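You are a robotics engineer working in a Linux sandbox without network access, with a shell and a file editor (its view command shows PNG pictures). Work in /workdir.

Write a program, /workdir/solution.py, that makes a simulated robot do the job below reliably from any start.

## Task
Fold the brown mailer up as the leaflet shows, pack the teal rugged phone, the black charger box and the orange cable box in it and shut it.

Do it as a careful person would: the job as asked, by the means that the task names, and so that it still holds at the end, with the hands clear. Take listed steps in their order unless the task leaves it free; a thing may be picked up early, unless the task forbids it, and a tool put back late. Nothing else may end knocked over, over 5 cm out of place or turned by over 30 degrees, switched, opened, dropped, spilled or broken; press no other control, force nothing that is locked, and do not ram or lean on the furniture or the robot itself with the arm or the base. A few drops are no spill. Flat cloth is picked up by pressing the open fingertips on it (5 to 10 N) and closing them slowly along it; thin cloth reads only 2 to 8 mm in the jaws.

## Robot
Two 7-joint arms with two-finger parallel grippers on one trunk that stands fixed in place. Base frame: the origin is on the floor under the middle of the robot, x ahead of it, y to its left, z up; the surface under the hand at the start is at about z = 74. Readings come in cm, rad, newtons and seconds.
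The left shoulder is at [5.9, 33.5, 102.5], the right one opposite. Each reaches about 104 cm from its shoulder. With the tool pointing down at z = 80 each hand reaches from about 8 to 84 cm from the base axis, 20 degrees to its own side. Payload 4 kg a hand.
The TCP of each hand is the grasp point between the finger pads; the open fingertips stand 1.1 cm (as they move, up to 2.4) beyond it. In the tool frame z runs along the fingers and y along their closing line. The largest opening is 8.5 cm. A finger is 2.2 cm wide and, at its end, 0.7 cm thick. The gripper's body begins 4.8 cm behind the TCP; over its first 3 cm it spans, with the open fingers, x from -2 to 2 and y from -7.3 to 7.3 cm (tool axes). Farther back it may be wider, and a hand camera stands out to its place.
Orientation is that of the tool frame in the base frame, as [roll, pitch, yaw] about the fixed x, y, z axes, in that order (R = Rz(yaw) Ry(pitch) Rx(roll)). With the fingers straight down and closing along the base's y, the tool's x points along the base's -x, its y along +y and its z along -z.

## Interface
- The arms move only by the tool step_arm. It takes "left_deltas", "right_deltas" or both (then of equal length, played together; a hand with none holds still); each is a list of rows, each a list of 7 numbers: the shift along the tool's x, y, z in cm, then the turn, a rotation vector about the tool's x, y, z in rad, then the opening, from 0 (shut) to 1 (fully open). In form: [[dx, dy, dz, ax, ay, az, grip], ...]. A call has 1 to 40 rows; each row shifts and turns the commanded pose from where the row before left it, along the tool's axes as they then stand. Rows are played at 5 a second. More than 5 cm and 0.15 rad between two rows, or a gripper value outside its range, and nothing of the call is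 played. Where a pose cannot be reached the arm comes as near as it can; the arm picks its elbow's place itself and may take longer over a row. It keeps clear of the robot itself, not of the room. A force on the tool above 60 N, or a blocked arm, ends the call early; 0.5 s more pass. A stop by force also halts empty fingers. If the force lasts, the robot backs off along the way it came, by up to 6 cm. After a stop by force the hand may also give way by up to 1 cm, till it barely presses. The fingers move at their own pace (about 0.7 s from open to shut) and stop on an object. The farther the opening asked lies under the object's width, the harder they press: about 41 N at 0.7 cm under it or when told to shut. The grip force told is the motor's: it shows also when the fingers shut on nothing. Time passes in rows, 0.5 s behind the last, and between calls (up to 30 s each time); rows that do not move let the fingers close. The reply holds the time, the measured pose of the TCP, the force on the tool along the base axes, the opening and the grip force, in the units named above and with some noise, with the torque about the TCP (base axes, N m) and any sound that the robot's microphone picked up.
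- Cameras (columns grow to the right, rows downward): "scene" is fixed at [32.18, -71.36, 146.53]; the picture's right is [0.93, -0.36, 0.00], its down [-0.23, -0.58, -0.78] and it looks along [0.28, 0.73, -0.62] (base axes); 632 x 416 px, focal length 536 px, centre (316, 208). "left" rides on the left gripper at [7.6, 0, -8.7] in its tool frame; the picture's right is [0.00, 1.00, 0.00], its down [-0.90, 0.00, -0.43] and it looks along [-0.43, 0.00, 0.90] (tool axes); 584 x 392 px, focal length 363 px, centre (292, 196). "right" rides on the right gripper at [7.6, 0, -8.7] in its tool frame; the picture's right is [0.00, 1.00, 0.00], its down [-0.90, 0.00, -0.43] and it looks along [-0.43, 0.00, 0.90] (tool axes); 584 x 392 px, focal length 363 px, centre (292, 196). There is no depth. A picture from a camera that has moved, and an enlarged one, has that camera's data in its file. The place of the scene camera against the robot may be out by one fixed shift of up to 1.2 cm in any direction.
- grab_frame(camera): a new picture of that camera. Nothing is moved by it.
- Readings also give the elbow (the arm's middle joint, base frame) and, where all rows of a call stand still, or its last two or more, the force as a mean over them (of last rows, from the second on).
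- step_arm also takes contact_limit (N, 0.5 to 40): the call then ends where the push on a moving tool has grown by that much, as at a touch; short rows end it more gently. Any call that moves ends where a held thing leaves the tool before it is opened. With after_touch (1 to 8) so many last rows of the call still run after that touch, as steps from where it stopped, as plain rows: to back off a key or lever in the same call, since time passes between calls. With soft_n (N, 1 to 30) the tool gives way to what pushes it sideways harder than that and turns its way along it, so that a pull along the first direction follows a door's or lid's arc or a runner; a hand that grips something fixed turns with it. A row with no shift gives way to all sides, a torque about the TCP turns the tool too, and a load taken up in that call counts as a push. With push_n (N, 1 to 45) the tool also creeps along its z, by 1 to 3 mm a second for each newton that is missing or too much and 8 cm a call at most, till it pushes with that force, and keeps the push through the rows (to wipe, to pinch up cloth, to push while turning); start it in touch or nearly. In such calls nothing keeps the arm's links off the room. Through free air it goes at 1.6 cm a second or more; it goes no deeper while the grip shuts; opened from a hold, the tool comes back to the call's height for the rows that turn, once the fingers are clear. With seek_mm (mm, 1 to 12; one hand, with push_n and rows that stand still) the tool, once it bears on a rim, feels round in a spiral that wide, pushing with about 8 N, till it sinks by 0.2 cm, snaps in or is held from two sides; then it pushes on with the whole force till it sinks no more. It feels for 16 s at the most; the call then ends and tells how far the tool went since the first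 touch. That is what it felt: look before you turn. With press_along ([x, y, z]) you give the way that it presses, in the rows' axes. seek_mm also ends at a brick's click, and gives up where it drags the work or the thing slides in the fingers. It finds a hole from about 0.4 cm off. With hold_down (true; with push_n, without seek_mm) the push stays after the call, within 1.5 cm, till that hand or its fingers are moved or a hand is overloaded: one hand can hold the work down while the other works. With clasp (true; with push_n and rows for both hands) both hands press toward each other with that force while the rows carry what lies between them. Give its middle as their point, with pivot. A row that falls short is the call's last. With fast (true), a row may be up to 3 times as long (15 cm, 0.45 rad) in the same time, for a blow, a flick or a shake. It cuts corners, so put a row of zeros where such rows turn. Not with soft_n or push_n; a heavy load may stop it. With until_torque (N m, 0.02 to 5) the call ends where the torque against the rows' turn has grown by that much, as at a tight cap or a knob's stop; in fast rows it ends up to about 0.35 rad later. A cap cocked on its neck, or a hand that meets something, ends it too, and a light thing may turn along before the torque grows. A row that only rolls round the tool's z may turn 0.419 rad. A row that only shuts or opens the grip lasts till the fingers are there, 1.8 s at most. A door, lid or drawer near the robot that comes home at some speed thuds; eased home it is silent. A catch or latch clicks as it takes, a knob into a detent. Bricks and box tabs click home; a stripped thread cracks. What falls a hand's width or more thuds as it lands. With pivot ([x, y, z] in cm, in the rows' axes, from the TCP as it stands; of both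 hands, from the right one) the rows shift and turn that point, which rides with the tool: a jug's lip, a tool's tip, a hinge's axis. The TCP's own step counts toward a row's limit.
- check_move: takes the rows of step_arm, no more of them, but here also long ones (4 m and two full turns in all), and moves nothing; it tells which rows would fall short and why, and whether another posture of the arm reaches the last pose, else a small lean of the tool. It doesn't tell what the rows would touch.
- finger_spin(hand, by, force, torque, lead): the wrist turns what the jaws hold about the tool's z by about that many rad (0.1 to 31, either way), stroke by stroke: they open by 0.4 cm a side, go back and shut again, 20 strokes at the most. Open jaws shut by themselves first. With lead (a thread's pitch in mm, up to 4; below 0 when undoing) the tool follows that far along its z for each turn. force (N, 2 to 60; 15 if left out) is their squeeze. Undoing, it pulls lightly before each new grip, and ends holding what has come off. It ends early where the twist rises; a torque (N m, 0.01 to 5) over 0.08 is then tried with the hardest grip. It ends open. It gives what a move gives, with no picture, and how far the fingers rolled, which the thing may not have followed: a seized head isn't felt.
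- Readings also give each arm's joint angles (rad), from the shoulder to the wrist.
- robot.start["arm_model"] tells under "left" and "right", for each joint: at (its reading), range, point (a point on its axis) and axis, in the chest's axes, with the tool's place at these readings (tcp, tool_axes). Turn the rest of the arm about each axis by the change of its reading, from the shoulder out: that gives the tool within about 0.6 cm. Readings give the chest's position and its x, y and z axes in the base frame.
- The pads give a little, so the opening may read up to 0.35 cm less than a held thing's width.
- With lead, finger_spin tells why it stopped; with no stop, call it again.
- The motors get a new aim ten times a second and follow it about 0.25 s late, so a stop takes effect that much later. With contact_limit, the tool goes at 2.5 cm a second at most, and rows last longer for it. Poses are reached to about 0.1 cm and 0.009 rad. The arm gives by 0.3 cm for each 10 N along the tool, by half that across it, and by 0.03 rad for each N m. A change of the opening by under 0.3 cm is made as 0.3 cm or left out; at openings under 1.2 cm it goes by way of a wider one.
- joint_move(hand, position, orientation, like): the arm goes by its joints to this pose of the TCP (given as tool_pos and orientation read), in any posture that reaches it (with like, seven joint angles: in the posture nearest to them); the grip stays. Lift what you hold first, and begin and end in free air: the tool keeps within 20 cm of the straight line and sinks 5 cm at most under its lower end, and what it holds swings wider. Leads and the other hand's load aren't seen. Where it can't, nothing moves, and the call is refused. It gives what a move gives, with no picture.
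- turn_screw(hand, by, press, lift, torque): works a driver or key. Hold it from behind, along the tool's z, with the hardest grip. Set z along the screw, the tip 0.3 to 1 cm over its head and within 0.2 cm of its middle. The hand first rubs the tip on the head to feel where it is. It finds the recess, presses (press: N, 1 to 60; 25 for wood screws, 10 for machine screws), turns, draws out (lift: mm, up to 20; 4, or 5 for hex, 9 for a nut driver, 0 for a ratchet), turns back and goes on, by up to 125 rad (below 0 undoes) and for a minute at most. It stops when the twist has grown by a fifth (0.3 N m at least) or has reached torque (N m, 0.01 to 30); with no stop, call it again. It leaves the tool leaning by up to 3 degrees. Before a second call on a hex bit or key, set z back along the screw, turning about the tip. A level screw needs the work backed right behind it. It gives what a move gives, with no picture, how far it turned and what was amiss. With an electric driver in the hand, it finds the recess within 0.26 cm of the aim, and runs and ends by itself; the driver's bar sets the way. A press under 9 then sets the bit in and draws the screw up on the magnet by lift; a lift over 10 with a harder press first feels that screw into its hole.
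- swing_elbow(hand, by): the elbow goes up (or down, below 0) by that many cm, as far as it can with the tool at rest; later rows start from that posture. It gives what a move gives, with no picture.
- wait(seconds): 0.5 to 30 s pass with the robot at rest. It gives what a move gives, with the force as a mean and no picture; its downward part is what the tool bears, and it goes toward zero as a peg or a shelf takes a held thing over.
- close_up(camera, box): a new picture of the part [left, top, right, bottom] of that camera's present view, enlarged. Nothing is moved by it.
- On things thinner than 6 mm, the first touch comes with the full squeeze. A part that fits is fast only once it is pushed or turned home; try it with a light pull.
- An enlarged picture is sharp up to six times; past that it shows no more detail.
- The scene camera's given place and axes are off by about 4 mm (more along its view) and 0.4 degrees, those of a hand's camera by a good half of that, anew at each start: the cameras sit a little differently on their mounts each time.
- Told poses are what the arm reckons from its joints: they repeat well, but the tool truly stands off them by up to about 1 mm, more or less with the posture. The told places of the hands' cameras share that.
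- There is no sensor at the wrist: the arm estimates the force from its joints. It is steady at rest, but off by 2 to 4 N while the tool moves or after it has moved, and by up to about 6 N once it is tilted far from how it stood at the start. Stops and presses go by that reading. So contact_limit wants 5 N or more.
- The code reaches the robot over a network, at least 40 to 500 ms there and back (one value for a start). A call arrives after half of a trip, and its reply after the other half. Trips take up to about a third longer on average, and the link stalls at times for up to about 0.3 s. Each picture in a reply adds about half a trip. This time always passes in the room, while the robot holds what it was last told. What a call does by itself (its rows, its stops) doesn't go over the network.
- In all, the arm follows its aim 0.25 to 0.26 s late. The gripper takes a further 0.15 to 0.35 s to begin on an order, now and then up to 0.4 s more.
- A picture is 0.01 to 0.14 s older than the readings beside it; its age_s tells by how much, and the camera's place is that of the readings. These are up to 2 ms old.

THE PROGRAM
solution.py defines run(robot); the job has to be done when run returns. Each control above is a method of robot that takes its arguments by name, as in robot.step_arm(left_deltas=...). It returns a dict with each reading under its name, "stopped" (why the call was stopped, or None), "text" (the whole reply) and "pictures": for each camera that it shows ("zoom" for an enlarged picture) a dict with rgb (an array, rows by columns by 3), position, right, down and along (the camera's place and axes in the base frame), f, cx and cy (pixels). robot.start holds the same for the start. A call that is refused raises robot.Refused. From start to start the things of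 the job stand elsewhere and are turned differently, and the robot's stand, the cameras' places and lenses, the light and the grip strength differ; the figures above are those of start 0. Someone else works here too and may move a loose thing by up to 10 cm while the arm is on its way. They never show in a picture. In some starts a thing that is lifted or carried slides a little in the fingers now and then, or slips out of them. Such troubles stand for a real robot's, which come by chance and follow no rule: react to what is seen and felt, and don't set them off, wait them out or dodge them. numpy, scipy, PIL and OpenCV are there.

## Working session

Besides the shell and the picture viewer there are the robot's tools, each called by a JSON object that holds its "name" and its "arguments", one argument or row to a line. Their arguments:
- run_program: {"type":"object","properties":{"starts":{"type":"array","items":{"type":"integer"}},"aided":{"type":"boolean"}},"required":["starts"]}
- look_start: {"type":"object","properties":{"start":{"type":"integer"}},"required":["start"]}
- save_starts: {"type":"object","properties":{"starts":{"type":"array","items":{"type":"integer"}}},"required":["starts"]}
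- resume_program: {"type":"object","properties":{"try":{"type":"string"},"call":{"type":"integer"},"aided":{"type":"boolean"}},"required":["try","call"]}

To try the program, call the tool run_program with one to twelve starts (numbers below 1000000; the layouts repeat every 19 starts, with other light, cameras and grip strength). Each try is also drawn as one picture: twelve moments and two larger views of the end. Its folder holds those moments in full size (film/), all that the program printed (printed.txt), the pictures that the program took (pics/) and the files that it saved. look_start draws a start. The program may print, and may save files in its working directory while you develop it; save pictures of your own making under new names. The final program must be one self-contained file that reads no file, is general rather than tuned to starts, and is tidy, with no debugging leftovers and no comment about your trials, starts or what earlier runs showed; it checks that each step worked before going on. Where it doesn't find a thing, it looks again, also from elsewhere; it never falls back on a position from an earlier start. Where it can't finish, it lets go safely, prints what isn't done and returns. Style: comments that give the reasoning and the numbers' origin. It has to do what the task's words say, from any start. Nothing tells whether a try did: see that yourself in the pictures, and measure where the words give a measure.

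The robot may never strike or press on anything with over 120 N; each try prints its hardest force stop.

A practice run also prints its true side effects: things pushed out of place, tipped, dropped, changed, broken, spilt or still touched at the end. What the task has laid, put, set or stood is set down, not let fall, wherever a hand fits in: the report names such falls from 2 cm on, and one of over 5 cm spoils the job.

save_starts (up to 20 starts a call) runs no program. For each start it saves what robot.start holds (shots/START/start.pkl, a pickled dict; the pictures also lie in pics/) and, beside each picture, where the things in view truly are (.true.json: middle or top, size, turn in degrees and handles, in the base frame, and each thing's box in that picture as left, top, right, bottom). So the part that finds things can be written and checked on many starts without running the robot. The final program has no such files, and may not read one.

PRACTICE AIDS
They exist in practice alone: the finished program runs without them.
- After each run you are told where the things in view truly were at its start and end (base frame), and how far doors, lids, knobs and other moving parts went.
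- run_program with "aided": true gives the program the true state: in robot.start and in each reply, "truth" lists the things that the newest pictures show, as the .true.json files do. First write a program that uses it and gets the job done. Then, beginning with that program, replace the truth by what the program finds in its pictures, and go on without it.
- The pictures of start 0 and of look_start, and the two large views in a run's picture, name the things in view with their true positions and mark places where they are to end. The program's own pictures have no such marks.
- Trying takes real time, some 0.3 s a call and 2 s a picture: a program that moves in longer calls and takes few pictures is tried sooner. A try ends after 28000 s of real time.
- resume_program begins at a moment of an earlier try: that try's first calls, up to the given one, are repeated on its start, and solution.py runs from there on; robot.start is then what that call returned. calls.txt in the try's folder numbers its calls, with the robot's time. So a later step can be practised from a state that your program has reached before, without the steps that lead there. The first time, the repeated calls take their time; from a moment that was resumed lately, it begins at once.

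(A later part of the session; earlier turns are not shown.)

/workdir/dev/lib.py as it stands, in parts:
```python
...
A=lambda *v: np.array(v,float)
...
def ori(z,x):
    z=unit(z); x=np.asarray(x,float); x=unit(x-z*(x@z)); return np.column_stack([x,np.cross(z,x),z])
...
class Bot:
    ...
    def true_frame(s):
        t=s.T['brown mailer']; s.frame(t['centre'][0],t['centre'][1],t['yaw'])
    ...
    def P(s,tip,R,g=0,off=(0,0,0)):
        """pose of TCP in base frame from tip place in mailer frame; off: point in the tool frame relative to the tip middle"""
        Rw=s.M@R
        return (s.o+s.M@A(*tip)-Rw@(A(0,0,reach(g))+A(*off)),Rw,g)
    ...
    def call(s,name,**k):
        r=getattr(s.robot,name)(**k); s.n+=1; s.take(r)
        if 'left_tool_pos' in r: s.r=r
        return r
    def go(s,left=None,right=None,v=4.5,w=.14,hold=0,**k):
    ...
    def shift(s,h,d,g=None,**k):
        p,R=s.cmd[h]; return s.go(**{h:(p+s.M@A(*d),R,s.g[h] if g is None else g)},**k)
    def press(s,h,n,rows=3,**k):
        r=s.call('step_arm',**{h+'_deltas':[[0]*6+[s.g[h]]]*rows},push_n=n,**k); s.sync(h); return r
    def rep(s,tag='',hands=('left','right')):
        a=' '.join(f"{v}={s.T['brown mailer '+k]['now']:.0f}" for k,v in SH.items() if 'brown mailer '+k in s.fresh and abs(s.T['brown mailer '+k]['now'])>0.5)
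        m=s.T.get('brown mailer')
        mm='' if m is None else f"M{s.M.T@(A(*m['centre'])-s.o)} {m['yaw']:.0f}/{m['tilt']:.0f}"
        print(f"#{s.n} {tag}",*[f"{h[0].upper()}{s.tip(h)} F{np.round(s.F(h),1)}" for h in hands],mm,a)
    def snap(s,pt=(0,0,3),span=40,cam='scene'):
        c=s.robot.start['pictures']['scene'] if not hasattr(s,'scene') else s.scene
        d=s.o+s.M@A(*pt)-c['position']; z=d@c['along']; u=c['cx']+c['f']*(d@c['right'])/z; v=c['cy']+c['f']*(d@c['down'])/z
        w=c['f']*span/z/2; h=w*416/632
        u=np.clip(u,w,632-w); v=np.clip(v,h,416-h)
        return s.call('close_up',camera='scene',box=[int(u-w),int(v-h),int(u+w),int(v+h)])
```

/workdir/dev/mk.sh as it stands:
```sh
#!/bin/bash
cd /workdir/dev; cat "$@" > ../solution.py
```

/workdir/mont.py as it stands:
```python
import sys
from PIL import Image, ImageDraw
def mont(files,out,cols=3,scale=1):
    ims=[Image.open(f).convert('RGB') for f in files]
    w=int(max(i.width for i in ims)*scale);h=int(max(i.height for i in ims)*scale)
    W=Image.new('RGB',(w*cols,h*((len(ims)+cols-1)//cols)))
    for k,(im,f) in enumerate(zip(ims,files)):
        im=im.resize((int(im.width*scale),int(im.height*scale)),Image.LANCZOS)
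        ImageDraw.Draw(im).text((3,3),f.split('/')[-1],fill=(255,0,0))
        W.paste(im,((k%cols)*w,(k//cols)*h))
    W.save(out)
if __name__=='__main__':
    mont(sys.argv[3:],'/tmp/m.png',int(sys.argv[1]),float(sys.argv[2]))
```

{"name": "run_program", "arguments": {
  "starts": [16,13,9],
  "aided": true
}}

```text
start 16: the program ran to its end; ended at 42 s after 21 calls; force stops 0; side effects: mailer is still touched; picture: runs/006_start16/film.png
truly, at the start (base frame, cm): brown mailer middle [41.4, 8.6, 74.1], turned -98.0 degrees; teal rugged phone middle [56.2, 34.4, 74.8], turned -107.0 degrees; brown mailer inside top [41.8, 8.5, 74.3], turned -98.0 degrees; black charger box middle [65.7, -16.9, 75.3], turned -84.0 degrees; orange cable box middle [37.8, -25.9, 74.9], turned 179.0 degrees; brown mailer left back ear middle [51.9, 19.4, 74.1], turned to 0.0 degrees (shut 90.0, open 0.0); brown mailer left wall top middle [43.6, 24.9, 74.1], turned to 0.0 degrees (shut 90.0, open 0.0); brown mailer left outer wall middle [43.1, 21.4, 74.1], turned to -0.0 degrees (shut 90.0, open 0.0); brown mailer left inner wall middle [44.1, 28.3, 74.1], turned to 0.0 degrees (shut 90.0, open 0.0); brown mailer left lid wing middle [60.7, 17.1, 74.1], turned to 0.0 degrees (shut 90.0, open 0.0); brown mailer back wall middle [50.4, 7.4, 74.1], turned to -0.0 degrees (shut 90.0, open 0.0); brown mailer left front ear middle [34.2, 21.8, 74.1], turned to -0.0 degrees (shut 90.0, open 0.0); brown mailer right back ear middle [48.7, -4.6, 74.1], turned to -0.0 degrees (shut 90.0, open 0.0); brown mailer right inner wall middle [38.8, -11.2, 74.1], turned to 0.0 degrees (shut 90.0, open 0.0); brown mailer right lid wing middle [57.8, -4.8, 74.1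], turned to 0.0 degrees (shut 90.0, open 0.0); brown mailer right wall top middle [39.2, -7.8, 74.1], turned to 0.0 degrees (shut 90.0, open 0.0)
truly, at the end (base frame, cm): brown mailer middle [41.7, 8.4, 74.1], turned -97.0 degrees; teal rugged phone middle [56.2, 34.4, 74.8], turned -107.0 degrees; brown mailer inside top [42.1, 8.3, 74.3], turned -97.0 degrees; black charger box middle [65.7, -16.9, 75.3], turned -84.0 degrees; orange cable box middle [37.8, -25.9, 74.9], turned 179.0 degrees; brown mailer left outer wall middle [43.2, 21.3, 74.1], turned to 0.0 degrees (shut 90.0, open 0.0); brown mailer front wall middle [32.7, 9.4, 74.2], turned to 1.0 degrees (shut 90.0, open 0.0); brown mailer left back ear middle [51.9, 19.4, 74.2], turned to 0.0 degrees (shut 90.0, open 0.0); brown mailer left wall top middle [43.6, 24.7, 74.2], turned to -0.0 degrees (shut 90.0, open 0.0); brown mailer right front ear middle [31.4, -2.6, 74.2], turned to 0.0 degrees (shut 90.0, open 0.0); brown mailer back wall middle [50.7, 7.3, 74.1], turned to 0.0 degrees (shut 90.0, open 0.0); brown mailer left front ear middle [34.2, 21.4, 74.2], turned to 0.0 degrees (shut 90.0, open 0.0); brown mailer right outer wall middle [40.1, -4.5, 74.2], turned to 0.0 degrees (shut 90.0, open 0.0); brown mailer left inner wall middle [44.0, 28.1, 74.2], turned to -0.0 degrees (shut 90.0, open 0.0); brown mailer right wall top middle [39.7, -8.0, 74.2], turned to 0.0 degrees (shut 90.0, open 0.0); brown mailer left lid wing middle [60.8, 17.2, 74.1], turned to 0.0 degrees (shut 90.0, open 0.0)
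truly, parts that move: brown mailer left back ear turns from 90 (shut) to 0 (open) degrees: 0 at the start, 0 to 0 on the way, 0 at the end; brown mailer left wall top turns from 90 (shut) to 0 (open) degrees: 0 at the start, 0 to 0 on the way, -0 at the end; brown mailer left outer wall turns from 90 (shut) to 0 (open) degrees: -0 at the start, -0 to -0 on the way, 0 at the end; brown mailer left inner wall turns from 90 (shut) to 0 (open) degrees: 0 at the start, 0 to 0 on the way, -0 at the end; brown mailer left lid wing turns from 90 (shut) to 0 (open) degrees: 0 at the start, 0 to 0 on the way, 0 at the end; brown mailer back wall turns from 90 (shut) to 0 (open) degrees: -0 at the start, -0 to -0 on the way, 0 at the end; brown mailer left front ear turns from 90 (shut) to 0 (open) degrees: -0 at the start, -0 to -0 on the way, 0 at the end; brown mailer right back ear turns from 90 (shut) to 0 (open) degrees: -0 at the start, -0 to -0 on the way, -0 at the end
#5 in R[  5.54 -13.06   0.05] F[ 2.4 -5.6  1.1] M[0.07 0.21 0.1 ] -97/0 
#7 40 R[  5.51 -11.45   3.77] F[-1.4  0.4 -1.3] M[0.16 0.32 0.1 ] -97/0 F=1
#8 60 R[ 5.52 -9.79  4.57] F[ 0.5  0.1 -0.2] M[0.16 0.32 0.1 ] -97/0 F=1
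#9 rel R[  5.46 -12.72   4.62] F[0.2 0.4 0.2] M[0.16 0.32 0.1 ] -97/0 F=1
#10 90 R[ 5.53 -7.23  4.93] F[-0.8  0.3  1.3] M[0.16 0.32 0.1 ] -97/0 F=1
#11 rel R[  5.46 -10.53   3.4 ] F[-2.3  1.3 -0.5] M[0.16 0.32 0.1 ] -97/0 F=1
#12 105 R[ 5.54 -5.93  4.75] F[-0.2 -1.6  0.1] M[0.16 0.32 0.1 ] -97/0 F=1
#13 rel R[ 5.49 -9.54  4.2 ] F[-0.7  0.5  0. ] M[0.16 0.32 0.1 ] -97/0 F=1
#14 wait R[ 5.49 -9.54  4.2 ] F[-0.7  0.6  0. ] M[0.16 0.32 0.1 ] -97/0 F=1
#15 120 R[ 5.53 -4.7   4.38] F[-0.5 -0.3 -0.4] M[0.16 0.32 0.1 ] -97/0 F=1
#16 rel R[ 5.57 -8.4   4.77] F[ 1.1  1.6 -0.6] M[0.16 0.32 0.1 ] -97/0 F=1
#17 135 R[ 5.52 -3.73  3.6 ] F[-0.9  0.4  0. ] M[0.16 0.32 0.1 ] -97/0 F=1
#18 rel R[ 5.5  -7.16  4.96] F[-0.4  0.8 -1.2] M[0.16 0.32 0.1 ] -97/0 F=1
#19 160 R[ 5.49 -2.92  2.62] F[0.1 1.1 0.5] M[0.16 0.32 0.1 ] -97/0 F=1
#20 rel R[ 5.5  -5.19  4.56] F[-2.2  1.   0.1] M[0.16 0.32 0.1 ] -97/0 F=1

start 13: the program ran to its end; ended at 33 s after 21 calls; force stops 0; side effects: mailer is still touched; picture: runs/006_start13/film.png
truly, at the start (base frame, cm): brown mailer middle [36.8, 3.5, 74.1], turned -59.0 degrees; teal rugged phone middle [50.8, 36.2, 74.8], turned -143.0 degrees; brown mailer inside top [37.2, 3.7, 74.3], turned -59.0 degrees; black charger box middle [36.8, -23.7, 75.3], turned -104.0 degrees; orange cable box middle [47.7, -25.6, 74.9], turned -37.0 degrees; brown mailer right inner wall middle [47.0, -13.6, 74.1], turned to 0.0 degrees (shut 90.0, open 0.0); brown mailer right wall top middle [45.2, -10.7, 74.1], turned to 0.0 degrees (shut 90.0, open 0.0); brown mailer left lid wing middle [46.7, 22.2, 74.1], turned to 0.0 degrees (shut 90.0, open 0.0); brown mailer right outer wall middle [43.5, -7.7, 74.1], turned to -0.0 degrees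 (shut 90.0, open 0.0); brown mailer lid middle [52.3, 12.6, 74.1], turned to -0.0 degrees (shut 90.0, open 0.0); brown mailer tuck flap middle [59.6, 17.0, 74.1], turned to -0.0 degrees (shut 90.0, open 0.0); brown mailer right back ear middle [50.7, -2.4, 74.1], turned to -0.0 degrees (shut 90.0, open 0.0); brown mailer left back ear middle [38.4, 18.5, 74.1], turned to 0.0 degrees (shut 90.0, open 0.0); brown mailer right front ear middle [35.3, -11.5, 74.1], turned to -0.0 degrees (shut 90.0, open 0.0); brown mailer back wall middle [44.7, 8.1, 74.1], turned to -0.0 degrees (shut 90.0, open 0.0); mailer leaflet middle [78.1, -8.1, 87.3], turned -91.0 degrees
truly, at the end (base frame, cm): brown mailer middle [37.1, 3.4, 74.1], turned -59.0 degrees; teal rugged phone middle [50.8, 36.2, 74.8], turned -143.0 degrees; brown mailer inside top [37.4, 3.6, 74.3], turned -59.0 degrees; black charger box middle [36.8, -23.7, 75.3], turned -104.0 degrees; brown mailer left outer wall middle [30.3, 14.5, 74.2], turned to 0.0 degrees (shut 90.0, open 0.0); brown mailer front wall middle [29.4, -1.3, 74.2], turned to 0.9 degrees (shut 90.0, open 0.0); brown mailer left back ear middle [38.4, 18.4, 74.2], turned to 0.0 degrees (shut 90.0, open 0.0); brown mailer left wall top middle [28.5, 17.5, 74.2], turned to -0.0 degrees (shut 90.0, open 0.0); brown mailer right front ear middle [35.8, -11.6, 74.2], turned to 0.0 degrees (shut 90.0, open 0.0); brown mailer back wall middle [44.8, 8.2, 74.1], turned to 0.0 degrees (shut 90.0, open 0.0); brown mailer right outer wall middle [43.8, -7.7, 74.2], turned to 0.0 degrees (shut 90.0, open 0.0); brown mailer left front ear middle [23.1, 9.1, 74.2], turned to 0.0 degrees (shut 90.0, open 0.0); brown mailer left inner wall middle [26.7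, 20.4, 74.2], turned to -0.0 degrees (shut 90.0, open 0.0); brown mailer right wall top middle [45.6, -10.6, 74.2], turned to -0.0 degrees (shut 90.0, open 0.0); brown mailer right inner wall middle [47.4, -13.6, 74.2], turned to -0.0 degrees (shut 90.0, open 0.0); brown mailer left lid wing middle [46.7, 22.2, 74.1], turned to 0.0 degrees (shut 90.0, open 0.0)
truly, parts that move: brown mailer right inner wall turns from 90 (shut) to 0 (open) degrees: 0 at the start, 0 to 0 on the way, -0 at the end; brown mailer right wall top turns from 90 (shut) to 0 (open) degrees: 0 at the start, 0 to 0 on the way, -0 at the end; brown mailer left lid wing turns from 90 (shut) to 0 (open) degrees: 0 at the start, 0 to 0 on the way, 0 at the end; brown mailer right outer wall turns from 90 (shut) to 0 (open) degrees: -0 at the start, -0 to -0 on the way, 0 at the end; brown mailer lid turns from 90 (shut) to 0 (open) degrees: -0 at the start, -0 to -0 on the way, -0 at the end; brown mailer tuck flap turns from 90 (shut) to 0 (open) degrees: -0 at the start, -0 to -0 on the way, -0 at the end; brown mailer right back ear turns from 90 (shut) to 0 (open) degrees: -0 at the start, -0 to -0 on the way, 0 at the end; brown mailer left back ear turns from 90 (shut) to 0 (open) degrees: 0 at the start, 0 to 0 on the way, 0 at the end
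#5 in R[  5.62 -13.1    0.06] F[ 1.3 -5.8  1.4] M[0.1  0.17 0.1 ] -59/0 
#7 40 R[  5.56 -11.63   3.76] F[ 0.8 -0.7 -0.5] M[0.1  0.17 0.1 ] -59/0 F=1
#8 60 R[ 5.54 -9.84  4.59] F[ 1.  -3.8 -0.4] M[0.1  0.17 0.1 ] -59/0 F=1
#9 rel R[  5.54 -12.87   4.61] F[ 1.4  0.9 -1. ] M[0.1  0.17 0.1 ] -59/0 F=1
#10 90 R[ 5.55 -7.25  5.  ] F[ 2.  -1.8 -0.6] M[0.1  0.17 0.1 ] -59/0 F=1
#11 rel R[  5.58 -10.64   3.49] F[ 0.1 -0.2  1.4] M[0.1  0.17 0.1 ] -59/0 F=1
#12 105 R[ 5.52 -6.02  4.79] F[ 2.4 -3.2  0.3] M[0.1  0.17 0.1 ] -59/0 F=1
#13 rel R[ 5.52 -9.64  4.27] F[ 1.3 -0.8  1.4] M[0.1  0.17 0.1 ] -59/0 F=1
#14 wait R[ 5.53 -9.61  4.26] F[ 1.1 -0.8  1.3] M[0.24 0.21 0.1 ] -59/0 F=1
#15 120 R[ 5.54 -4.87  4.36] F[ 1.7 -3.2  0.5] M[0.24 0.21 0.1 ] -59/0 F=1
#16 rel R[ 5.55 -8.5   4.76] F[ 2.8 -0.3  1.3] M[0.24 0.21 0.1 ] -59/0 F=1
#17 135 R[ 5.54 -3.83  3.65] F[ 1.1 -0.9  0.6] M[0.24 0.21 0.1 ] -59/0 F=1
#18 rel R[ 5.59 -7.27  4.96] F[ 0.1 -0.1  0.3] M[0.24 0.21 0.1 ] -59/0 F=1
#19 160 R[ 5.6  -3.01  2.65] F[ 0.7 -1.1  0.3] M[0.24 0.21 0.1 ] -59/0 F=1
#20 rel R[ 5.61 -5.19  4.61] F[ 0.4 -0.1  0.5] M[0.24 0.21 0.1 ] -59/0 F=1

start 9: the program ran to its end; ended at 33 s after 21 calls; force stops 0; side effects: mailer is still touched; picture: runs/006_start9/film.png
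truly, at the start (base frame, cm): brown mailer middle [47.4, -10.9, 74.1], turned -92.0 degrees; teal rugged phone middle [56.3, 19.6, 74.8], turned 109.0 degrees; brown mailer inside top [47.8, -10.9, 74.3], turned -92.0 degrees; black charger box middle [47.7, -40.0, 75.3], turned -133.0 degrees; orange cable box middle [65.4, -34.6, 74.9], turned -19.0 degrees; brown mailer left inner wall middle [47.9, 9.0, 74.1], turned to 0.0 degrees (shut 90.0, open 0.0); brown mailer left wall top middle [47.8, 5.6, 74.1], turned to -0.0 degrees (shut 90.0, open 0.0); brown mailer left back ear middle [56.6, 1.0, 74.1], turned to 0.0 degrees (shut 90.0, open 0.0); brown mailer left outer wall middle [47.7, 2.1, 74.1], turned to -0.0 degrees (shut 90.0, open 0.0); brown mailer left lid wing middle [65.7, -0.4, 74.1], turned to 0.0 degrees (shut 90.0, open 0.0); brown mailer left front ear middle [38.8, 1.4, 74.1], turned to -0.0 degrees (shut 90.0, open 0.0); brown mailer right inner wall middle [46.9, -30.8, 74.1], turned to 0.0 degrees (shut 90.0, open 0.0); brown mailer back wall middle [56.5, -11.2, 74.1], turned to -0.0 degrees (shut 90.0, open 0.0); brown mailer right wall top middle [47.0, -27.4, 74.1], turned to 0.0 degrees (shut 90.0, open 0.0); brown mailer lid middle [65.3, -11.4, 74.1], turned to -0.0 degrees (shut 90.0, open 0.0); brown mailer right outer wall middle [47.0, -23.9, 74.1], turned to -0.0 degrees (shut 90.0, open 0.0)
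truly, at the end (base frame, cm): brown mailer middle [47.7, -11.3, 74.1], turned -91.0 degrees; teal rugged phone middle [56.3, 19.6, 74.8], turned 109.0 degrees; brown mailer inside top [48.1, -11.3, 74.3], turned -91.0 degrees; black charger box middle [47.7, -40.0, 75.3], turned -133.0 degrees; orange cable box middle [65.4, -34.6, 74.9], turned -19.0 degrees; brown mailer left outer wall middle [47.9, 1.7, 74.1], turned to 0.0 degrees (shut 90.0, open 0.0); brown mailer front wall middle [38.7, -11.2, 74.2], turned to 1.0 degrees (shut 90.0, open 0.0); brown mailer left back ear middle [56.8, 0.8, 74.2], turned to 0.0 degrees (shut 90.0, open 0.0); brown mailer left wall top middle [47.9, 5.2, 74.2], turned to -0.0 degrees (shut 90.0, open 0.0); brown mailer right front ear middle [38.7, -23.3, 74.2], turned to 0.0 degrees (shut 90.0, open 0.0); brown mailer back wall middle [56.8, -11.4, 74.1], turned to 0.0 degrees (shut 90.0, open 0.0); brown mailer left front ear middle [38.9, 1.0, 74.2], turned to 0.0 degrees (shut 90.0, open 0.0); brown mailer right outer wall middle [47.6, -24.3, 74.2], turned to 0.0 degrees (shut 90.0, open 0.0); brown mailer left inner wall middle [48.0, 8.7, 74.2], turned to -0.0 degrees (shut 90.0, open 0.0); brown mailer right wall top middle [47.5, -27.7, 74.2], turned to 0.0 degrees (shut 90.0, open 0.0); brown mailer left lid wing middle [65.9, -0.4, 74.2], turned to 0.0 degrees (shut 90.0, open 0.0)
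truly, parts that move: brown mailer left inner wall turns from 90 (shut) to 0 (open) degrees: 0 at the start, 0 to 0 on the way, -0 at the end; brown mailer left wall top turns from 90 (shut) to 0 (open) degrees: -0 at the start, -0 to -0 on the way, -0 at the end; brown mailer left back ear turns from 90 (shut) to 0 (open) degrees: 0 at the start, 0 to 0 on the way, 0 at the end; brown mailer left outer wall turns from 90 (shut) to 0 (open) degrees: -0 at the start, -0 to -0 on the way, 0 at the end; brown mailer left lid wing turns from 90 (shut) to 0 (open) degrees: 0 at the start, 0 to 0 on the way, 0 at the end; brown mailer left front ear turns from 90 (shut) to 0 (open) degrees: -0 at the start, -0 to -0 on the way, 0 at the end; brown mailer right inner wall turns from 90 (shut) to 0 (open) degrees: 0 at the start, 0 to 0 on the way, 0 at the end; brown mailer back wall turns from 90 (shut) to 0 (open) degrees: -0 at the start, -0 to -0 on the way, 0 at the end
#5 in R[  5.57 -12.97   0.06] F[ 1.8 -4.2  0.3] M[0.29 0.21 0.1 ] -91/0 
#7 40 R[  5.49 -11.49   3.81] F[-1.2 -0.7 -1.1] M[0.29 0.31 0.1 ] -91/0 F=1
#8 60 R[ 5.49 -9.8   4.6 ] F[-0.4 -2.3 -0.3] M[0.29 0.31 0.1 ] -91/0 F=1
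#9 rel R[  5.5  -12.77   4.65] F[-1.1 -0.   0.5] M[0.29 0.31 0.1 ] -91/0 F=1
#10 90 R[ 5.48 -7.19  5.04] F[-2.9 -1.3 -0.6] M[0.29 0.31 0.1 ] -91/0 F=1
#11 rel R[  5.53 -10.51   3.52] F[ 0.2  0.7 -0.2] M[0.29 0.31 0.1 ] -91/0 F=1
#12 105 R[ 5.51 -5.96  4.82] F[-1.4 -2.5  0.4] M[0.29 0.31 0.1 ] -91/0 F=1
#13 rel R[ 5.45 -9.53  4.31] F[-0.5 -0.4  0.9] M[0.29 0.31 0.1 ] -91/0 F=1
#14 wait R[ 5.47 -9.59  4.3 ] F[-0.7 -0.4  0.6] M[0.29 0.31 0.1 ] -91/0 F=1
#15 120 R[ 5.52 -4.74  4.4 ] F[-0.5 -1.5  0.6] M[0.29 0.31 0.1 ] -91/0 F=1
#16 rel R[ 5.5  -8.42  4.82] F[-1.4  0.1  0.5] M[0.39 0.31 0.1 ] -91/0 F=1
#17 135 R[ 5.48 -3.73  3.64] F[-0.1 -2.  -0.3] M[0.39 0.31 0.1 ] -91/0 F=1
#18 rel R[ 5.49 -7.18  5.  ] F[-0.8  0.5 -2.5] M[0.39 0.31 0.1 ] -91/0 F=1
#19 160 R[ 5.43 -2.92  2.66] F[ 0.1  0.7 -0.8] M[0.39 0.31 0.1 ] -91/0 F=1
#20 rel R[ 5.51 -5.17  4.54] F[-1.8  0.  -0.5] M[0.39 0.31 0.1 ] -91/0 F=1
```

```bash
cd /workdir; python3 mont.py 2 1 $(ls runs/00[6-8]*/pics/*zoom.png)
```

```text
(no output)
```

```bash
cd /workdir/dev; cat > e2.py <<'EOF'
def run(robot):
    b=Bot(robot); b.true_frame()
    RL=ori((0.5,0,-1),(0,-1,0)); RR=ori((0,0.05,-1),(0,-1,0)); RR2=ori((-0.3,0.15,-1),(0,-1,0))
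    g=.3
    b.go(left=b.P((0,3.5,1),RL),right=b.P((0,-13.8,5),RR,g))
    b.shift('left',(0,0,-1.5),v=.25,contact_limit=6)
    b.press('left',20,hold_down=True)
    def at(th,r,d=0.15,x=6,R=RR2,g=0):
        t=np.radians(th)
        y=-5.91-r*np.cos(t)-d*np.sin(t); z=0.15+r*np.sin(t)-d*np.cos(t)
        return b.P((x,y,z),R,g,off=(-1.15,0,0))
    b.go(right=[b.P((0,-13.8,0.05),RR,g)],v=2)
    b.go(right=[b.P((0,-12.7,0.05),RR,g)],v=.5); b.rep('in',['right'])
    b.go(right=[at(t,5.65,0.1,0,RR,g) for t in(5,10)]); b.rep('10',['right'])
    b.go(right=[at(t,5.65,0.1,0,RR,g) for t in(17,25,32,40)]); b.rep('40',['right'])
    b.go(right=[at(t,r,.15,0,RR,g) for t,r in((50,5.5),(60,5.2))]); b.rep('60',['right'])
    b.shift('right',(0,-3,0)); b.rep('rel',['right'])
    last=60
    for th in(90,105,120,135,160):
        b.go(right=[at(t,4.8) for t in np.arange(last-30,th+1,15)]); b.rep(str(th),['right'])
        b.go(right=[at(t,4.8) for t in np.arange(th-15,th-46,-15)]); b.rep('rel',['right'])
        if th==105:
            b.call('wait',seconds=8); b.rep('wait',['right'])
        last=th
    b.snap((0,-6,2),36)
EOF
./mk.sh lib.py e2.py
```

```text
(no output)
```

{"name": "run_program", "arguments": {
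  "starts": [16,9],
  "aided": true
}}

```text
start 16: the program ran to its end; ended at 42 s after 21 calls; force stops 0; side effects: mailer is still touched; picture: runs/007_start16/film.png
truly, at the start (base frame, cm): brown mailer middle [41.4, 8.6, 74.1], turned -98.0 degrees; teal rugged phone middle [56.2, 34.4, 74.8], turned -107.0 degrees; brown mailer inside top [41.8, 8.5, 74.3], turned -98.0 degrees; black charger box middle [65.7, -16.9, 75.3], turned -84.0 degrees; orange cable box middle [37.8, -25.9, 74.9], turned 179.0 degrees; brown mailer left back ear middle [51.9, 19.4, 74.1], turned to 0.0 degrees (shut 90.0, open 0.0); brown mailer left wall top middle [43.6, 24.9, 74.1], turned to 0.0 degrees (shut 90.0, open 0.0); brown mailer left outer wall middle [43.1, 21.4, 74.1], turned to -0.0 degrees (shut 90.0, open 0.0); brown mailer left inner wall middle [44.1, 28.3, 74.1], turned to 0.0 degrees (shut 90.0, open 0.0); brown mailer left lid wing middle [60.7, 17.1, 74.1], turned to 0.0 degrees (shut 90.0, open 0.0); brown mailer back wall middle [50.4, 7.4, 74.1], turned to -0.0 degrees (shut 90.0, open 0.0); brown mailer left front ear middle [34.2, 21.8, 74.1], turned to -0.0 degrees (shut 90.0, open 0.0); brown mailer right back ear middle [48.7, -4.6, 74.1], turned to -0.0 degrees (shut 90.0, open 0.0); brown mailer right inner wall middle [38.8, -11.2, 74.1], turned to 0.0 degrees (shut 90.0, open 0.0); brown mailer right lid wing middle [57.8, -4.8, 74.1], turned to 0.0 degrees (shut 90.0, open 0.0); brown mailer right wall top middle [39.2, -7.8, 74.1], turned to 0.0 degrees (shut 90.0, open 0.0)
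truly, at the end (base frame, cm): brown mailer middle [41.6, 8.3, 74.1], turned -98.0 degrees; teal rugged phone middle [56.2, 34.4, 74.8], turned -107.0 degrees; brown mailer inside top [42.0, 8.2, 74.3], turned -98.0 degrees; black charger box middle [65.7, -16.9, 75.3], turned -84.0 degrees; brown mailer back wall middle [50.6, 7.0, 74.1], turned to 0.0 degrees (shut 90.0, open 0.0); brown mailer right front ear middle [31.2, -2.5, 74.2], turned to -0.0 degrees (shut 90.0, open 0.0); brown mailer front wall middle [32.7, 9.5, 74.2], turned to 0.1 degrees (shut 90.0, open 0.0); brown mailer right outer wall middle [39.9, -4.6, 74.1], turned to 0.0 degrees (shut 90.0, open 0.0); brown mailer left back ear middle [52.1, 19.1, 74.2], turned to 0.0 degrees (shut 90.0, open 0.0); brown mailer left outer wall middle [43.4, 21.1, 74.1], turned to 0.0 degrees (shut 90.0, open 0.0); brown mailer right wall top middle [39.4, -8.1, 74.2], turned to -0.0 degrees (shut 90.0, open 0.0); brown mailer right back ear middle [48.8, -5.0, 74.2], turned to 0.0 degrees (shut 90.0, open 0.0); brown mailer lid middle [59.4, 5.8, 74.2], turned to -0.0 degrees (shut 90.0, open 0.0); brown mailer left wall top middle [43.9, 24.6, 74.2], turned to -0.0 degrees (shut 90.0, open 0.0); brown mailer right inner wall middle [38.9, -11.5, 74.2], turned to -0.0 degrees (shut 90.0, open 0.0); brown mailer left front ear middle [34.4, 21.5, 74.2], turned to -0.0 degrees (shut 90.0, open 0.0)
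truly, parts that move: brown mailer left back ear turns from 90 (shut) to 0 (open) degrees: 0 at the start, 0 to 0 on the way, 0 at the end; brown mailer left wall top turns from 90 (shut) to 0 (open) degrees: 0 at the start, 0 to 0 on the way, -0 at the end; brown mailer left outer wall turns from 90 (shut) to 0 (open) degrees: -0 at the start, -0 to 0.1 on the way, 0 at the end; brown mailer left inner wall turns from 90 (shut) to 0 (open) degrees: 0 at the start, 0 to 0 on the way, 0 at the end; brown mailer left lid wing turns from 90 (shut) to 0 (open) degrees: 0 at the start, 0 to 0 on the way, 0 at the end; brown mailer back wall turns from 90 (shut) to 0 (open) degrees: -0 at the start, -0 to -0 on the way, 0 at the end; brown mailer left front ear turns from 90 (shut) to 0 (open) degrees: -0 at the start, -0 to -0 on the way, -0 at the end; brown mailer right back ear turns from 90 (shut) to 0 (open) degrees: -0 at the start, -0 to -0 on the way, 0 at the end
#5 in R[  0.03 -13.11  -0.01] F[ 0.7 -5.2  1.9] M[0.17 0.23 0.1 ] -98/0 
#6 10 R[  0.07 -13.     0.81] F[-1.4 -4.8 -1.3] M[0.27 0.24 0.1 ] -98/0 F=8
#7 40 R[  0.01 -11.43   3.61] F[-0.3  0.1 -0.5] M[0.27 0.24 0.1 ] -98/0 
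#8 60 R[-0.   -9.82  4.54] F[-0.4 -0.1 -0.3] M[0.27 0.24 0.1 ] -98/0 
#9 rel R[  0.07 -12.79   4.49] F[-0.9  0.5  0.3] M[0.27 0.24 0.1 ] -98/0 
#10 90 R[ 6.   -7.24  4.8 ] F[-0.3 -0.5  0.2] M[0.27 0.24 0.1 ] -98/0 
#11 rel R[  5.95 -10.58   3.32] F[-0.4  2.1  1.9] M[0.27 0.24 0.1 ] -98/0 
#12 105 R[ 5.98 -6.01  4.62] F[-0.5  0.6 -0.3] M[0.27 0.24 0.1 ] -98/0 
#13 rel R[ 6.   -9.58  4.07] F[1.  0.3 0.9] M[0.27 0.24 0.1 ] -98/0 
#14 wait R[ 5.99 -9.59  4.07] F[1.  0.2 0.7] M[0.27 0.24 0.1 ] -98/0 
#15 120 R[ 6.   -4.78  4.15] F[-0.2  0.5 -1.6] M[0.27 0.24 0.1 ] -98/0 
#16 rel R[ 5.98 -8.45  4.65] F[-1.4  1.5 -1.1] M[0.27 0.24 0.1 ] -98/0 
#17 135 R[ 6.03 -3.78  3.41] F[-2.7 -1.6  0.2] M[0.27 0.24 0.1 ] -98/0 
#18 rel R[ 5.98 -7.24  4.81] F[ 0.5 -0.6 -1.2] M[0.27 0.24 0.1 ] -98/0 
#19 160 R[ 5.96 -3.    2.49] F[ 0.1  1.1 -0.5] M[0.27 0.24 0.1 ] -98/0 
#20 rel R[ 5.99 -5.18  4.4 ] F[ 1.8  0.3 -1.7] M[0.27 0.24 0.1 ] -98/0

start 9: the program ran to its end; ended at 35 s after 21 calls; force stops 0; side effects: mailer is still touched; picture: runs/007_start9/film.png
truly, at the start (base frame, cm): brown mailer middle [47.4, -10.9, 74.1], turned -92.0 degrees; teal rugged phone middle [56.3, 19.6, 74.8], turned 109.0 degrees; brown mailer inside top [47.8, -10.9, 74.3], turned -92.0 degrees; black charger box middle [47.7, -40.0, 75.3], turned -133.0 degrees; orange cable box middle [65.4, -34.6, 74.9], turned -19.0 degrees; brown mailer left inner wall middle [47.9, 9.0, 74.1], turned to 0.0 degrees (shut 90.0, open 0.0); brown mailer left wall top middle [47.8, 5.6, 74.1], turned to -0.0 degrees (shut 90.0, open 0.0); brown mailer left back ear middle [56.6, 1.0, 74.1], turned to 0.0 degrees (shut 90.0, open 0.0); brown mailer left outer wall middle [47.7, 2.1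, 74.1], turned to -0.0 degrees (shut 90.0, open 0.0); brown mailer left lid wing middle [65.7, -0.4, 74.1], turned to 0.0 degrees (shut 90.0, open 0.0); brown mailer left front ear middle [38.8, 1.4, 74.1], turned to -0.0 degrees (shut 90.0, open 0.0); brown mailer right inner wall middle [46.9, -30.8, 74.1], turned to 0.0 degrees (shut 90.0, open 0.0); brown mailer back wall middle [56.5, -11.2, 74.1], turned to -0.0 degrees (shut 90.0, open 0.0); brown mailer right wall top middle [47.0, -27.4, 74.1], turned to 0.0 degrees (shut 90.0, open 0.0); brown mailer lid middle [65.3, -11.4, 74.1], turned to -0.0 degrees (shut 90.0, open 0.0); brown mailer right outer wall middle [47.0, -23.9, 74.1], turned to -0.0 degrees (shut 90.0, open 0.0)
truly, at the end (base frame, cm): brown mailer middle [47.7, -11.4, 74.1], turned -92.0 degrees; teal rugged phone middle [56.3, 19.6, 74.8], turned 109.0 degrees; brown mailer inside top [48.1, -11.4, 74.3], turned -92.0 degrees; black charger box middle [47.7, -40.0, 75.3], turned -133.0 degrees; orange cable box middle [65.4, -34.6, 74.9], turned -19.0 degrees; brown mailer back wall middle [56.8, -11.6, 74.1], turned to 0.0 degrees (shut 90.0, open 0.0); brown mailer front wall middle [38.7, -11.1, 74.2], turned to 0.2 degrees (shut 90.0, open 0.0); brown mailer right front ear middle [38.5, -23.3, 74.2], turned to 0.0 degrees (shut 90.0, open 0.0); brown mailer right outer wall middle [47.3, -24.4, 74.2], turned to 0.1 degrees (shut 90.0, open 0.0); brown mailer left back ear middle [57.0, 0.5, 74.2], turned to 0.0 degrees (shut 90.0, open 0.0); brown mailer left outer wall middle [48.1, 1.6, 74.1], turned to 0.0 degrees (shut 90.0, open 0.0); brown mailer right wall top middle [47.2, -27.9, 74.2], turned to -0.0 degrees (shut 90.0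, open 0.0); brown mailer right back ear middle [56.3, -23.8, 74.2], turned to 0.0 degrees (shut 90.0, open 0.0); brown mailer lid middle [65.6, -11.9, 74.1], turned to -0.0 degrees (shut 90.0, open 0.0); brown mailer left wall top middle [48.2, 5.1, 74.2], turned to 0.0 degrees (shut 90.0, open 0.0); brown mailer right inner wall middle [47.2, -31.3, 74.2], turned to -0.0 degrees (shut 90.0, open 0.0)
truly, parts that move: brown mailer left inner wall turns from 90 (shut) to 0 (open) degrees: 0 at the start, 0 to 0 on the way, 0 at the end; brown mailer left wall top turns from 90 (shut) to 0 (open) degrees: -0 at the start, -0 to -0 on the way, 0 at the end; brown mailer left back ear turns from 90 (shut) to 0 (open) degrees: 0 at the start, 0 to 0 on the way, 0 at the end; brown mailer left outer wall turns from 90 (shut) to 0 (open) degrees: -0 at the start, -0 to -0 on the way, 0 at the end; brown mailer left lid wing turns from 90 (shut) to 0 (open) degrees: 0 at the start, 0 to 0 on the way, 0 at the end; brown mailer left front ear turns from 90 (shut) to 0 (open) degrees: -0 at the start, -0 to -0 on the way, 0 at the end; brown mailer right inner wall turns from 90 (shut) to 0 (open) degrees: 0 at the start, 0 to 0 on the way, -0 at the end; brown mailer back wall turns from 90 (shut) to 0 (open) degrees: -0 at the start, -0 to -0 on the way, 0 at the end
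#5 in R[  0.01 -13.01   0.08] F[ 0.4 -5.5  3.8] M[0.39 0.31 0.1 ] -92/0 
#6 10 R[  0.04 -12.88   0.89] F[-0.8 -2.9 -1.7] M[0.49 0.32 0.1 ] -92/0 F=6
#7 40 R[ -0.01 -11.41   3.73] F[ 0.  -0.9  1.2] M[0.49 0.32 0.1 ] -92/0 
#8 60 R[ 0.05 -9.79  4.58] F[-1.3 -1.3  1.1] M[0.49 0.32 0.1 ] -92/0 
#9 rel R[  0.02 -12.74   4.6 ] F[-1.4  0.6  0.4] M[0.49 0.32 0.1 ] -92/0 
#10 90 R[ 5.97 -7.17  4.79] F[-0.7 -1.  -0.2] M[0.49 0.32 0.1 ] -92/0 
#11 rel R[  5.96 -10.55   3.34] F[-0.2 -1.2  0.7] M[0.49 0.32 0.1 ] -92/0 
#12 105 R[ 5.89 -5.85  4.65] F[-2.6 -1.   1.7] M[0.49 0.32 0.1 ] -92/0 
#13 rel R[ 5.89 -9.55  4.13] F[-1.8 -1.3  0.2] M[0.49 0.32 0.1 ] -92/0 
#14 wait R[ 5.95 -9.56  4.09] F[-1.2 -1.1 -0.4] M[0.49 0.32 0.1 ] -92/0 
#15 120 R[ 5.88 -4.74  4.22] F[-0.8 -2.4  0.1] M[0.49 0.32 0.1 ] -92/0 
#16 rel R[ 5.89 -8.41  4.61] F[-1.3 -0.9  2.5] M[0.49 0.32 0.1 ] -92/0 
#17 135 R[ 5.87 -3.65  3.49] F[-0.5  0.6  1.5] M[0.49 0.32 0.1 ] -92/0 
#18 rel R[ 5.91 -7.19  4.79] F[-2.  -0.7 -0.2] M[0.49 0.32 0.1 ] -92/0 
#19 160 R[ 5.89 -2.94  2.5 ] F[-1.5 -2.1  3.4] M[0.49 0.32 0.1 ] -92/0 
#20 rel R[ 5.94 -5.13  4.39] F[-1.6 -0.2  0.8] M[0.49 0.32 0.1 ] -92/0
```

```bash
cd /workdir; python3 mont.py 2 1 $(ls runs/007*/pics/*zoom.png)
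```

```text
(no output)
```

```bash
cd /workdir/dev; python3 - <<'EOF'
s=open('lib.py').read()
s=s.replace("*rows},push_n=n,**k)","*rows},push_n=n,press_along=[float(x) for x in s.cmd[h][1].T@A(0,0,-1)],**k)")
s=s.replace("    def rep(s,",'''    def pad(s,pt,R,g,out):
        """pose that puts the tip edge of the pad on the side `out` at pt"""
        sg=np.sign(R[:,1]@A(*out)); return s.P(pt,R,g,off=(0,sg*g*4.25,0))
    def pin(s,h,xy,R,g=0,n=25):
        s.go(**{h:s.P((*xy,1.2),R,g)})
        s.shift(h,(0,0,-1.5),v=.25,contact_limit=6)
        s.press(h,n,hold_down=True)
    def rep(s,''')
open('lib.py','w').write(s)
EOF
cat > e2.py <<'EOF'
def run(robot):
    b=Bot(robot); b.true_frame()
    RL=ori((0.45,0,-1),(1,0,0)); RR=ori((0,0.15,-1),(-1,0,0)); RR2=ori((-0.3,0.15,-1),(-1,0,0))
    RL=ori((0.45,0,-1),(0.3,1,0))
    g=.45
    b.go(left=b.P((2.5,3.5,12),ori((0.2,0,-1),(1,0,0))),right=b.pad((2.5,-13,5),RR,g,(0,-1,0)))
    b.pin('left',(2.5,3.5),RL); b.rep('pin')
    def at(th,r,d=0.15,x=2.5,R=RR):
        t=np.radians(th)
        y=-5.91-r*np.cos(t)-d*np.sin(t); z=0.15+r*np.sin(t)-d*np.cos(t)
        return b.pad((x,y,z),R,g,(0,-1,0))
    b.go(right=[b.pad((2.5,-13,0.1),RR,g,(0,-1,0))],v=2)
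    b.go(right=[at(0,5.55,.05)],v=.5); b.rep('in',['right'])
    b.go(right=[at(t,5.55,0.1) for t in(5,10)]); b.rep('10',['right'])
    b.go(right=[at(t,5.55,0.1) for t in(17,25,32,40)]); b.rep('40',['right'])
    b.go(right=[at(t,r) for t,r in((50,5.4),(60,5.2))]); b.rep('60',['right'])
    b.call('grab_frame',camera='right');b.snap((0,-6,2),36)
    b.shift('right',(0,-2.5,-1)); b.rep('rel',['right'])
    last=60
    for th in(90,105,120,135,160):
        b.go(right=[at(t,4.8,.15,7,RR2) for t in np.arange(last-30,th+1,15)]); b.rep(str(th),['right'])
        b.go(right=[at(t,4.8,.15,7,RR2) for t in np.arange(th-15,th-46,-15)]); b.rep('rel',['right'])
        if th==105:
            b.call('wait',seconds=8); b.rep('wait',['right'])
        last=th
    b.call('grab_frame',camera='right');b.snap((0,-6,2),36)
EOF
./mk.sh lib.py e2.py
```

```text
(no output)
```

{"name": "run_program", "arguments": {
  "starts": [16],
  "aided": true
}}

```text
start 16: the program ran to its end; ended at 48 s after 25 calls; force stops 0; side effects: mailer is still touched; picture: runs/008_start16/film.png
truly, at the start (base frame, cm): brown mailer middle [41.4, 8.6, 74.1], turned -98.0 degrees; teal rugged phone middle [56.2, 34.4, 74.8], turned -107.0 degrees; brown mailer inside top [41.8, 8.5, 74.3], turned -98.0 degrees; black charger box middle [65.7, -16.9, 75.3], turned -84.0 degrees; orange cable box middle [37.8, -25.9, 74.9], turned 179.0 degrees; brown mailer left back ear middle [51.9, 19.4, 74.1], turned to 0.0 degrees (shut 90.0, open 0.0); brown mailer left wall top middle [43.6, 24.9, 74.1], turned to 0.0 degrees (shut 90.0, open 0.0); brown mailer left outer wall middle [43.1, 21.4, 74.1], turned to -0.0 degrees (shut 90.0, open 0.0); brown mailer left inner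 wall middle [44.1, 28.3, 74.1], turned to 0.0 degrees (shut 90.0, open 0.0); brown mailer left lid wing middle [60.7, 17.1, 74.1], turned to 0.0 degrees (shut 90.0, open 0.0); brown mailer back wall middle [50.4, 7.4, 74.1], turned to -0.0 degrees (shut 90.0, open 0.0); brown mailer left front ear middle [34.2, 21.8, 74.1], turned to -0.0 degrees (shut 90.0, open 0.0); brown mailer right back ear middle [48.7, -4.6, 74.1], turned to -0.0 degrees (shut 90.0, open 0.0); brown mailer right inner wall middle [38.8, -11.2, 74.1], turned to 0.0 degrees (shut 90.0, open 0.0); brown mailer right lid wing middle [57.8, -4.8, 74.1], turned to 0.0 degrees (shut 90.0, open 0.0); brown mailer right wall top middle [39.2, -7.8, 74.1], turned to 0.0 degrees (shut 90.0, open 0.0)
truly, at the end (base frame, cm): brown mailer middle [41.4, 8.5, 74.1], turned -98.0 degrees; teal rugged phone middle [56.2, 34.4, 74.8], turned -107.0 degrees; brown mailer inside top [41.8, 8.5, 74.3], turned -98.0 degrees; black charger box middle [65.7, -16.9, 75.3], turned -84.0 degrees; orange cable box middle [37.8, -25.9, 74.9], turned 179.0 degrees; brown mailer back wall middle [50.4, 7.3, 74.1], turned to 0.0 degrees (shut 90.0, open 0.0); brown mailer right outer wall middle [39.7, -4.3, 74.1], turned to 0.0 degrees (shut 90.0, open 0.0); brown mailer right front ear middle [31.0, -2.3, 74.2], turned to 0.0 degrees (shut 90.0, open 0.0); brown mailer right wall top middle [39.3, -7.8, 74.2], turned to -0.0 degrees (shut 90.0, open 0.0); brown mailer front wall middle [32.5, 9.7, 74.1], turned to 0.0 degrees (shut 90.0, open 0.0); brown mailer right back ear middle [48.7, -4.6, 74.1], turned to 0.0 degrees (shut 90.0, open 0.0); brown mailer right inner wall middle [38.8, -11.2, 74.2], turned to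 -0.0 degrees (shut 90.0, open 0.0); brown mailer lid middle [59.2, 6.2, 74.2], turned to -0.0 degrees (shut 90.0, open 0.0); brown mailer left back ear middle [51.9, 19.4, 74.2], turned to 0.0 degrees (shut 90.0, open 0.0); brown mailer left outer wall middle [43.2, 21.4, 74.1], turned to 0.0 degrees (shut 90.0, open 0.0); brown mailer right lid wing middle [57.8, -4.8, 74.1], turned to 0.0 degrees (shut 90.0, open 0.0)
truly, parts that move: brown mailer left back ear turns from 90 (shut) to 0 (open) degrees: 0 at the start, 0 to 0 on the way, 0 at the end; brown mailer left wall top turns from 90 (shut) to 0 (open) degrees: 0 at the start, 0 to 0 on the way, 0 at the end; brown mailer left outer wall turns from 90 (shut) to 0 (open) degrees: -0 at the start, -0 to -0 on the way, 0 at the end; brown mailer left inner wall turns from 90 (shut) to 0 (open) degrees: 0 at the start, 0 to 0 on the way, 0 at the end; brown mailer left lid wing turns from 90 (shut) to 0 (open) degrees: 0 at the start, 0 to 0 on the way, 0 at the end; brown mailer back wall turns from 90 (shut) to 0 (open) degrees: -0 at the start, -0 to -0 on the way, 0 at the end; brown mailer left front ear turns from 90 (shut) to 0 (open) degrees: -0 at the start, -0 to -0 on the way, 0 at the end; brown mailer right back ear turns from 90 (shut) to 0 (open) degrees: -0 at the start, -0 to -0 on the way, 0 at the end
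#4 pin L[2.5  3.51 0.4 ] F[-3.2 -6.6 24.4] R[  2.48 -11.14   5.25] F[-0.2  0.3  0.9] M[0.  0.  0.1] -98/0 
#6 in R[ 2.43 -9.74  0.54] F[-0.5 -3.2  3.5] M[0.  0.  0.1] -98/0 
#7 10 R[ 2.54 -9.54  1.3 ] F[0.7 0.4 0.1] M[0.  0.  0.1] -98/0 
#8 40 R[ 2.53 -8.35  3.91] F[-2.  -1.1  0.4] M[0.  0.  0.1] -98/0 
#9 60 R[ 2.5  -6.77  4.86] F[-1.9  0.8 -0.5] M[0.  0.  0.1] -98/0 
#12 rel R[ 2.56 -9.29  3.79] F[-1.1  1.7 -0.7] M[0.  0.  0.1] -98/0 
#13 90 R[ 6.99 -4.14  5.21] F[0.3 0.8 0.2] M[0.  0.  0.1] -98/0 
#14 rel R[ 7.06 -7.54  3.65] F[-1.4  0.9  0.1] M[0.  0.  0.1] -98/0 
#15 105 R[ 7.02 -2.95  5.02] F[-2.2  0.3 -1.5] M[0.  0.  0.1] -98/0 
#16 rel R[ 6.92 -6.58  4.48] F[ 0.8  1.1 -1.1] M[0.  0.  0.1] -98/0 
#17 wait R[ 6.95 -6.56  4.49] F[ 0.2  1.3 -0.8] M[0.  0.  0.1] -98/0 
#18 120 R[ 7.03 -1.79  4.68] F[ 0.3  0.8 -1. ] M[0.  0.  0.1] -98/0 
#19 rel R[ 6.99 -5.39  5.  ] F[-0.3  2.6  0.5] M[0.1  0.01 0.1 ] -98/0 
#20 135 R[ 6.95 -0.69  3.92] F[ 0.2 -0.3  0.4] M[0.1  0.01 0.1 ] -98/0 
#21 rel R[ 7.04 -4.21  5.27] F[ 0.2 -0.2 -1.2] M[0.1  0.01 0.1 ] -98/0 
#22 160 R[6.99 0.04 2.94] F[-0.5  0.  -0.2] M[0.1  0.01 0.1 ] -98/0 
#23 rel R[ 6.98 -2.13  4.88] F[-1.1  0.9 -0.8] M[0.1  0.01 0.1 ] -98/0
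```

```bash
cd /workdir; d=$(ls -d runs/* | tail -1); python3 mont.py 2 1 $(ls $d/pics/*.png | tail -n +4)
```

```text
(no output)
```

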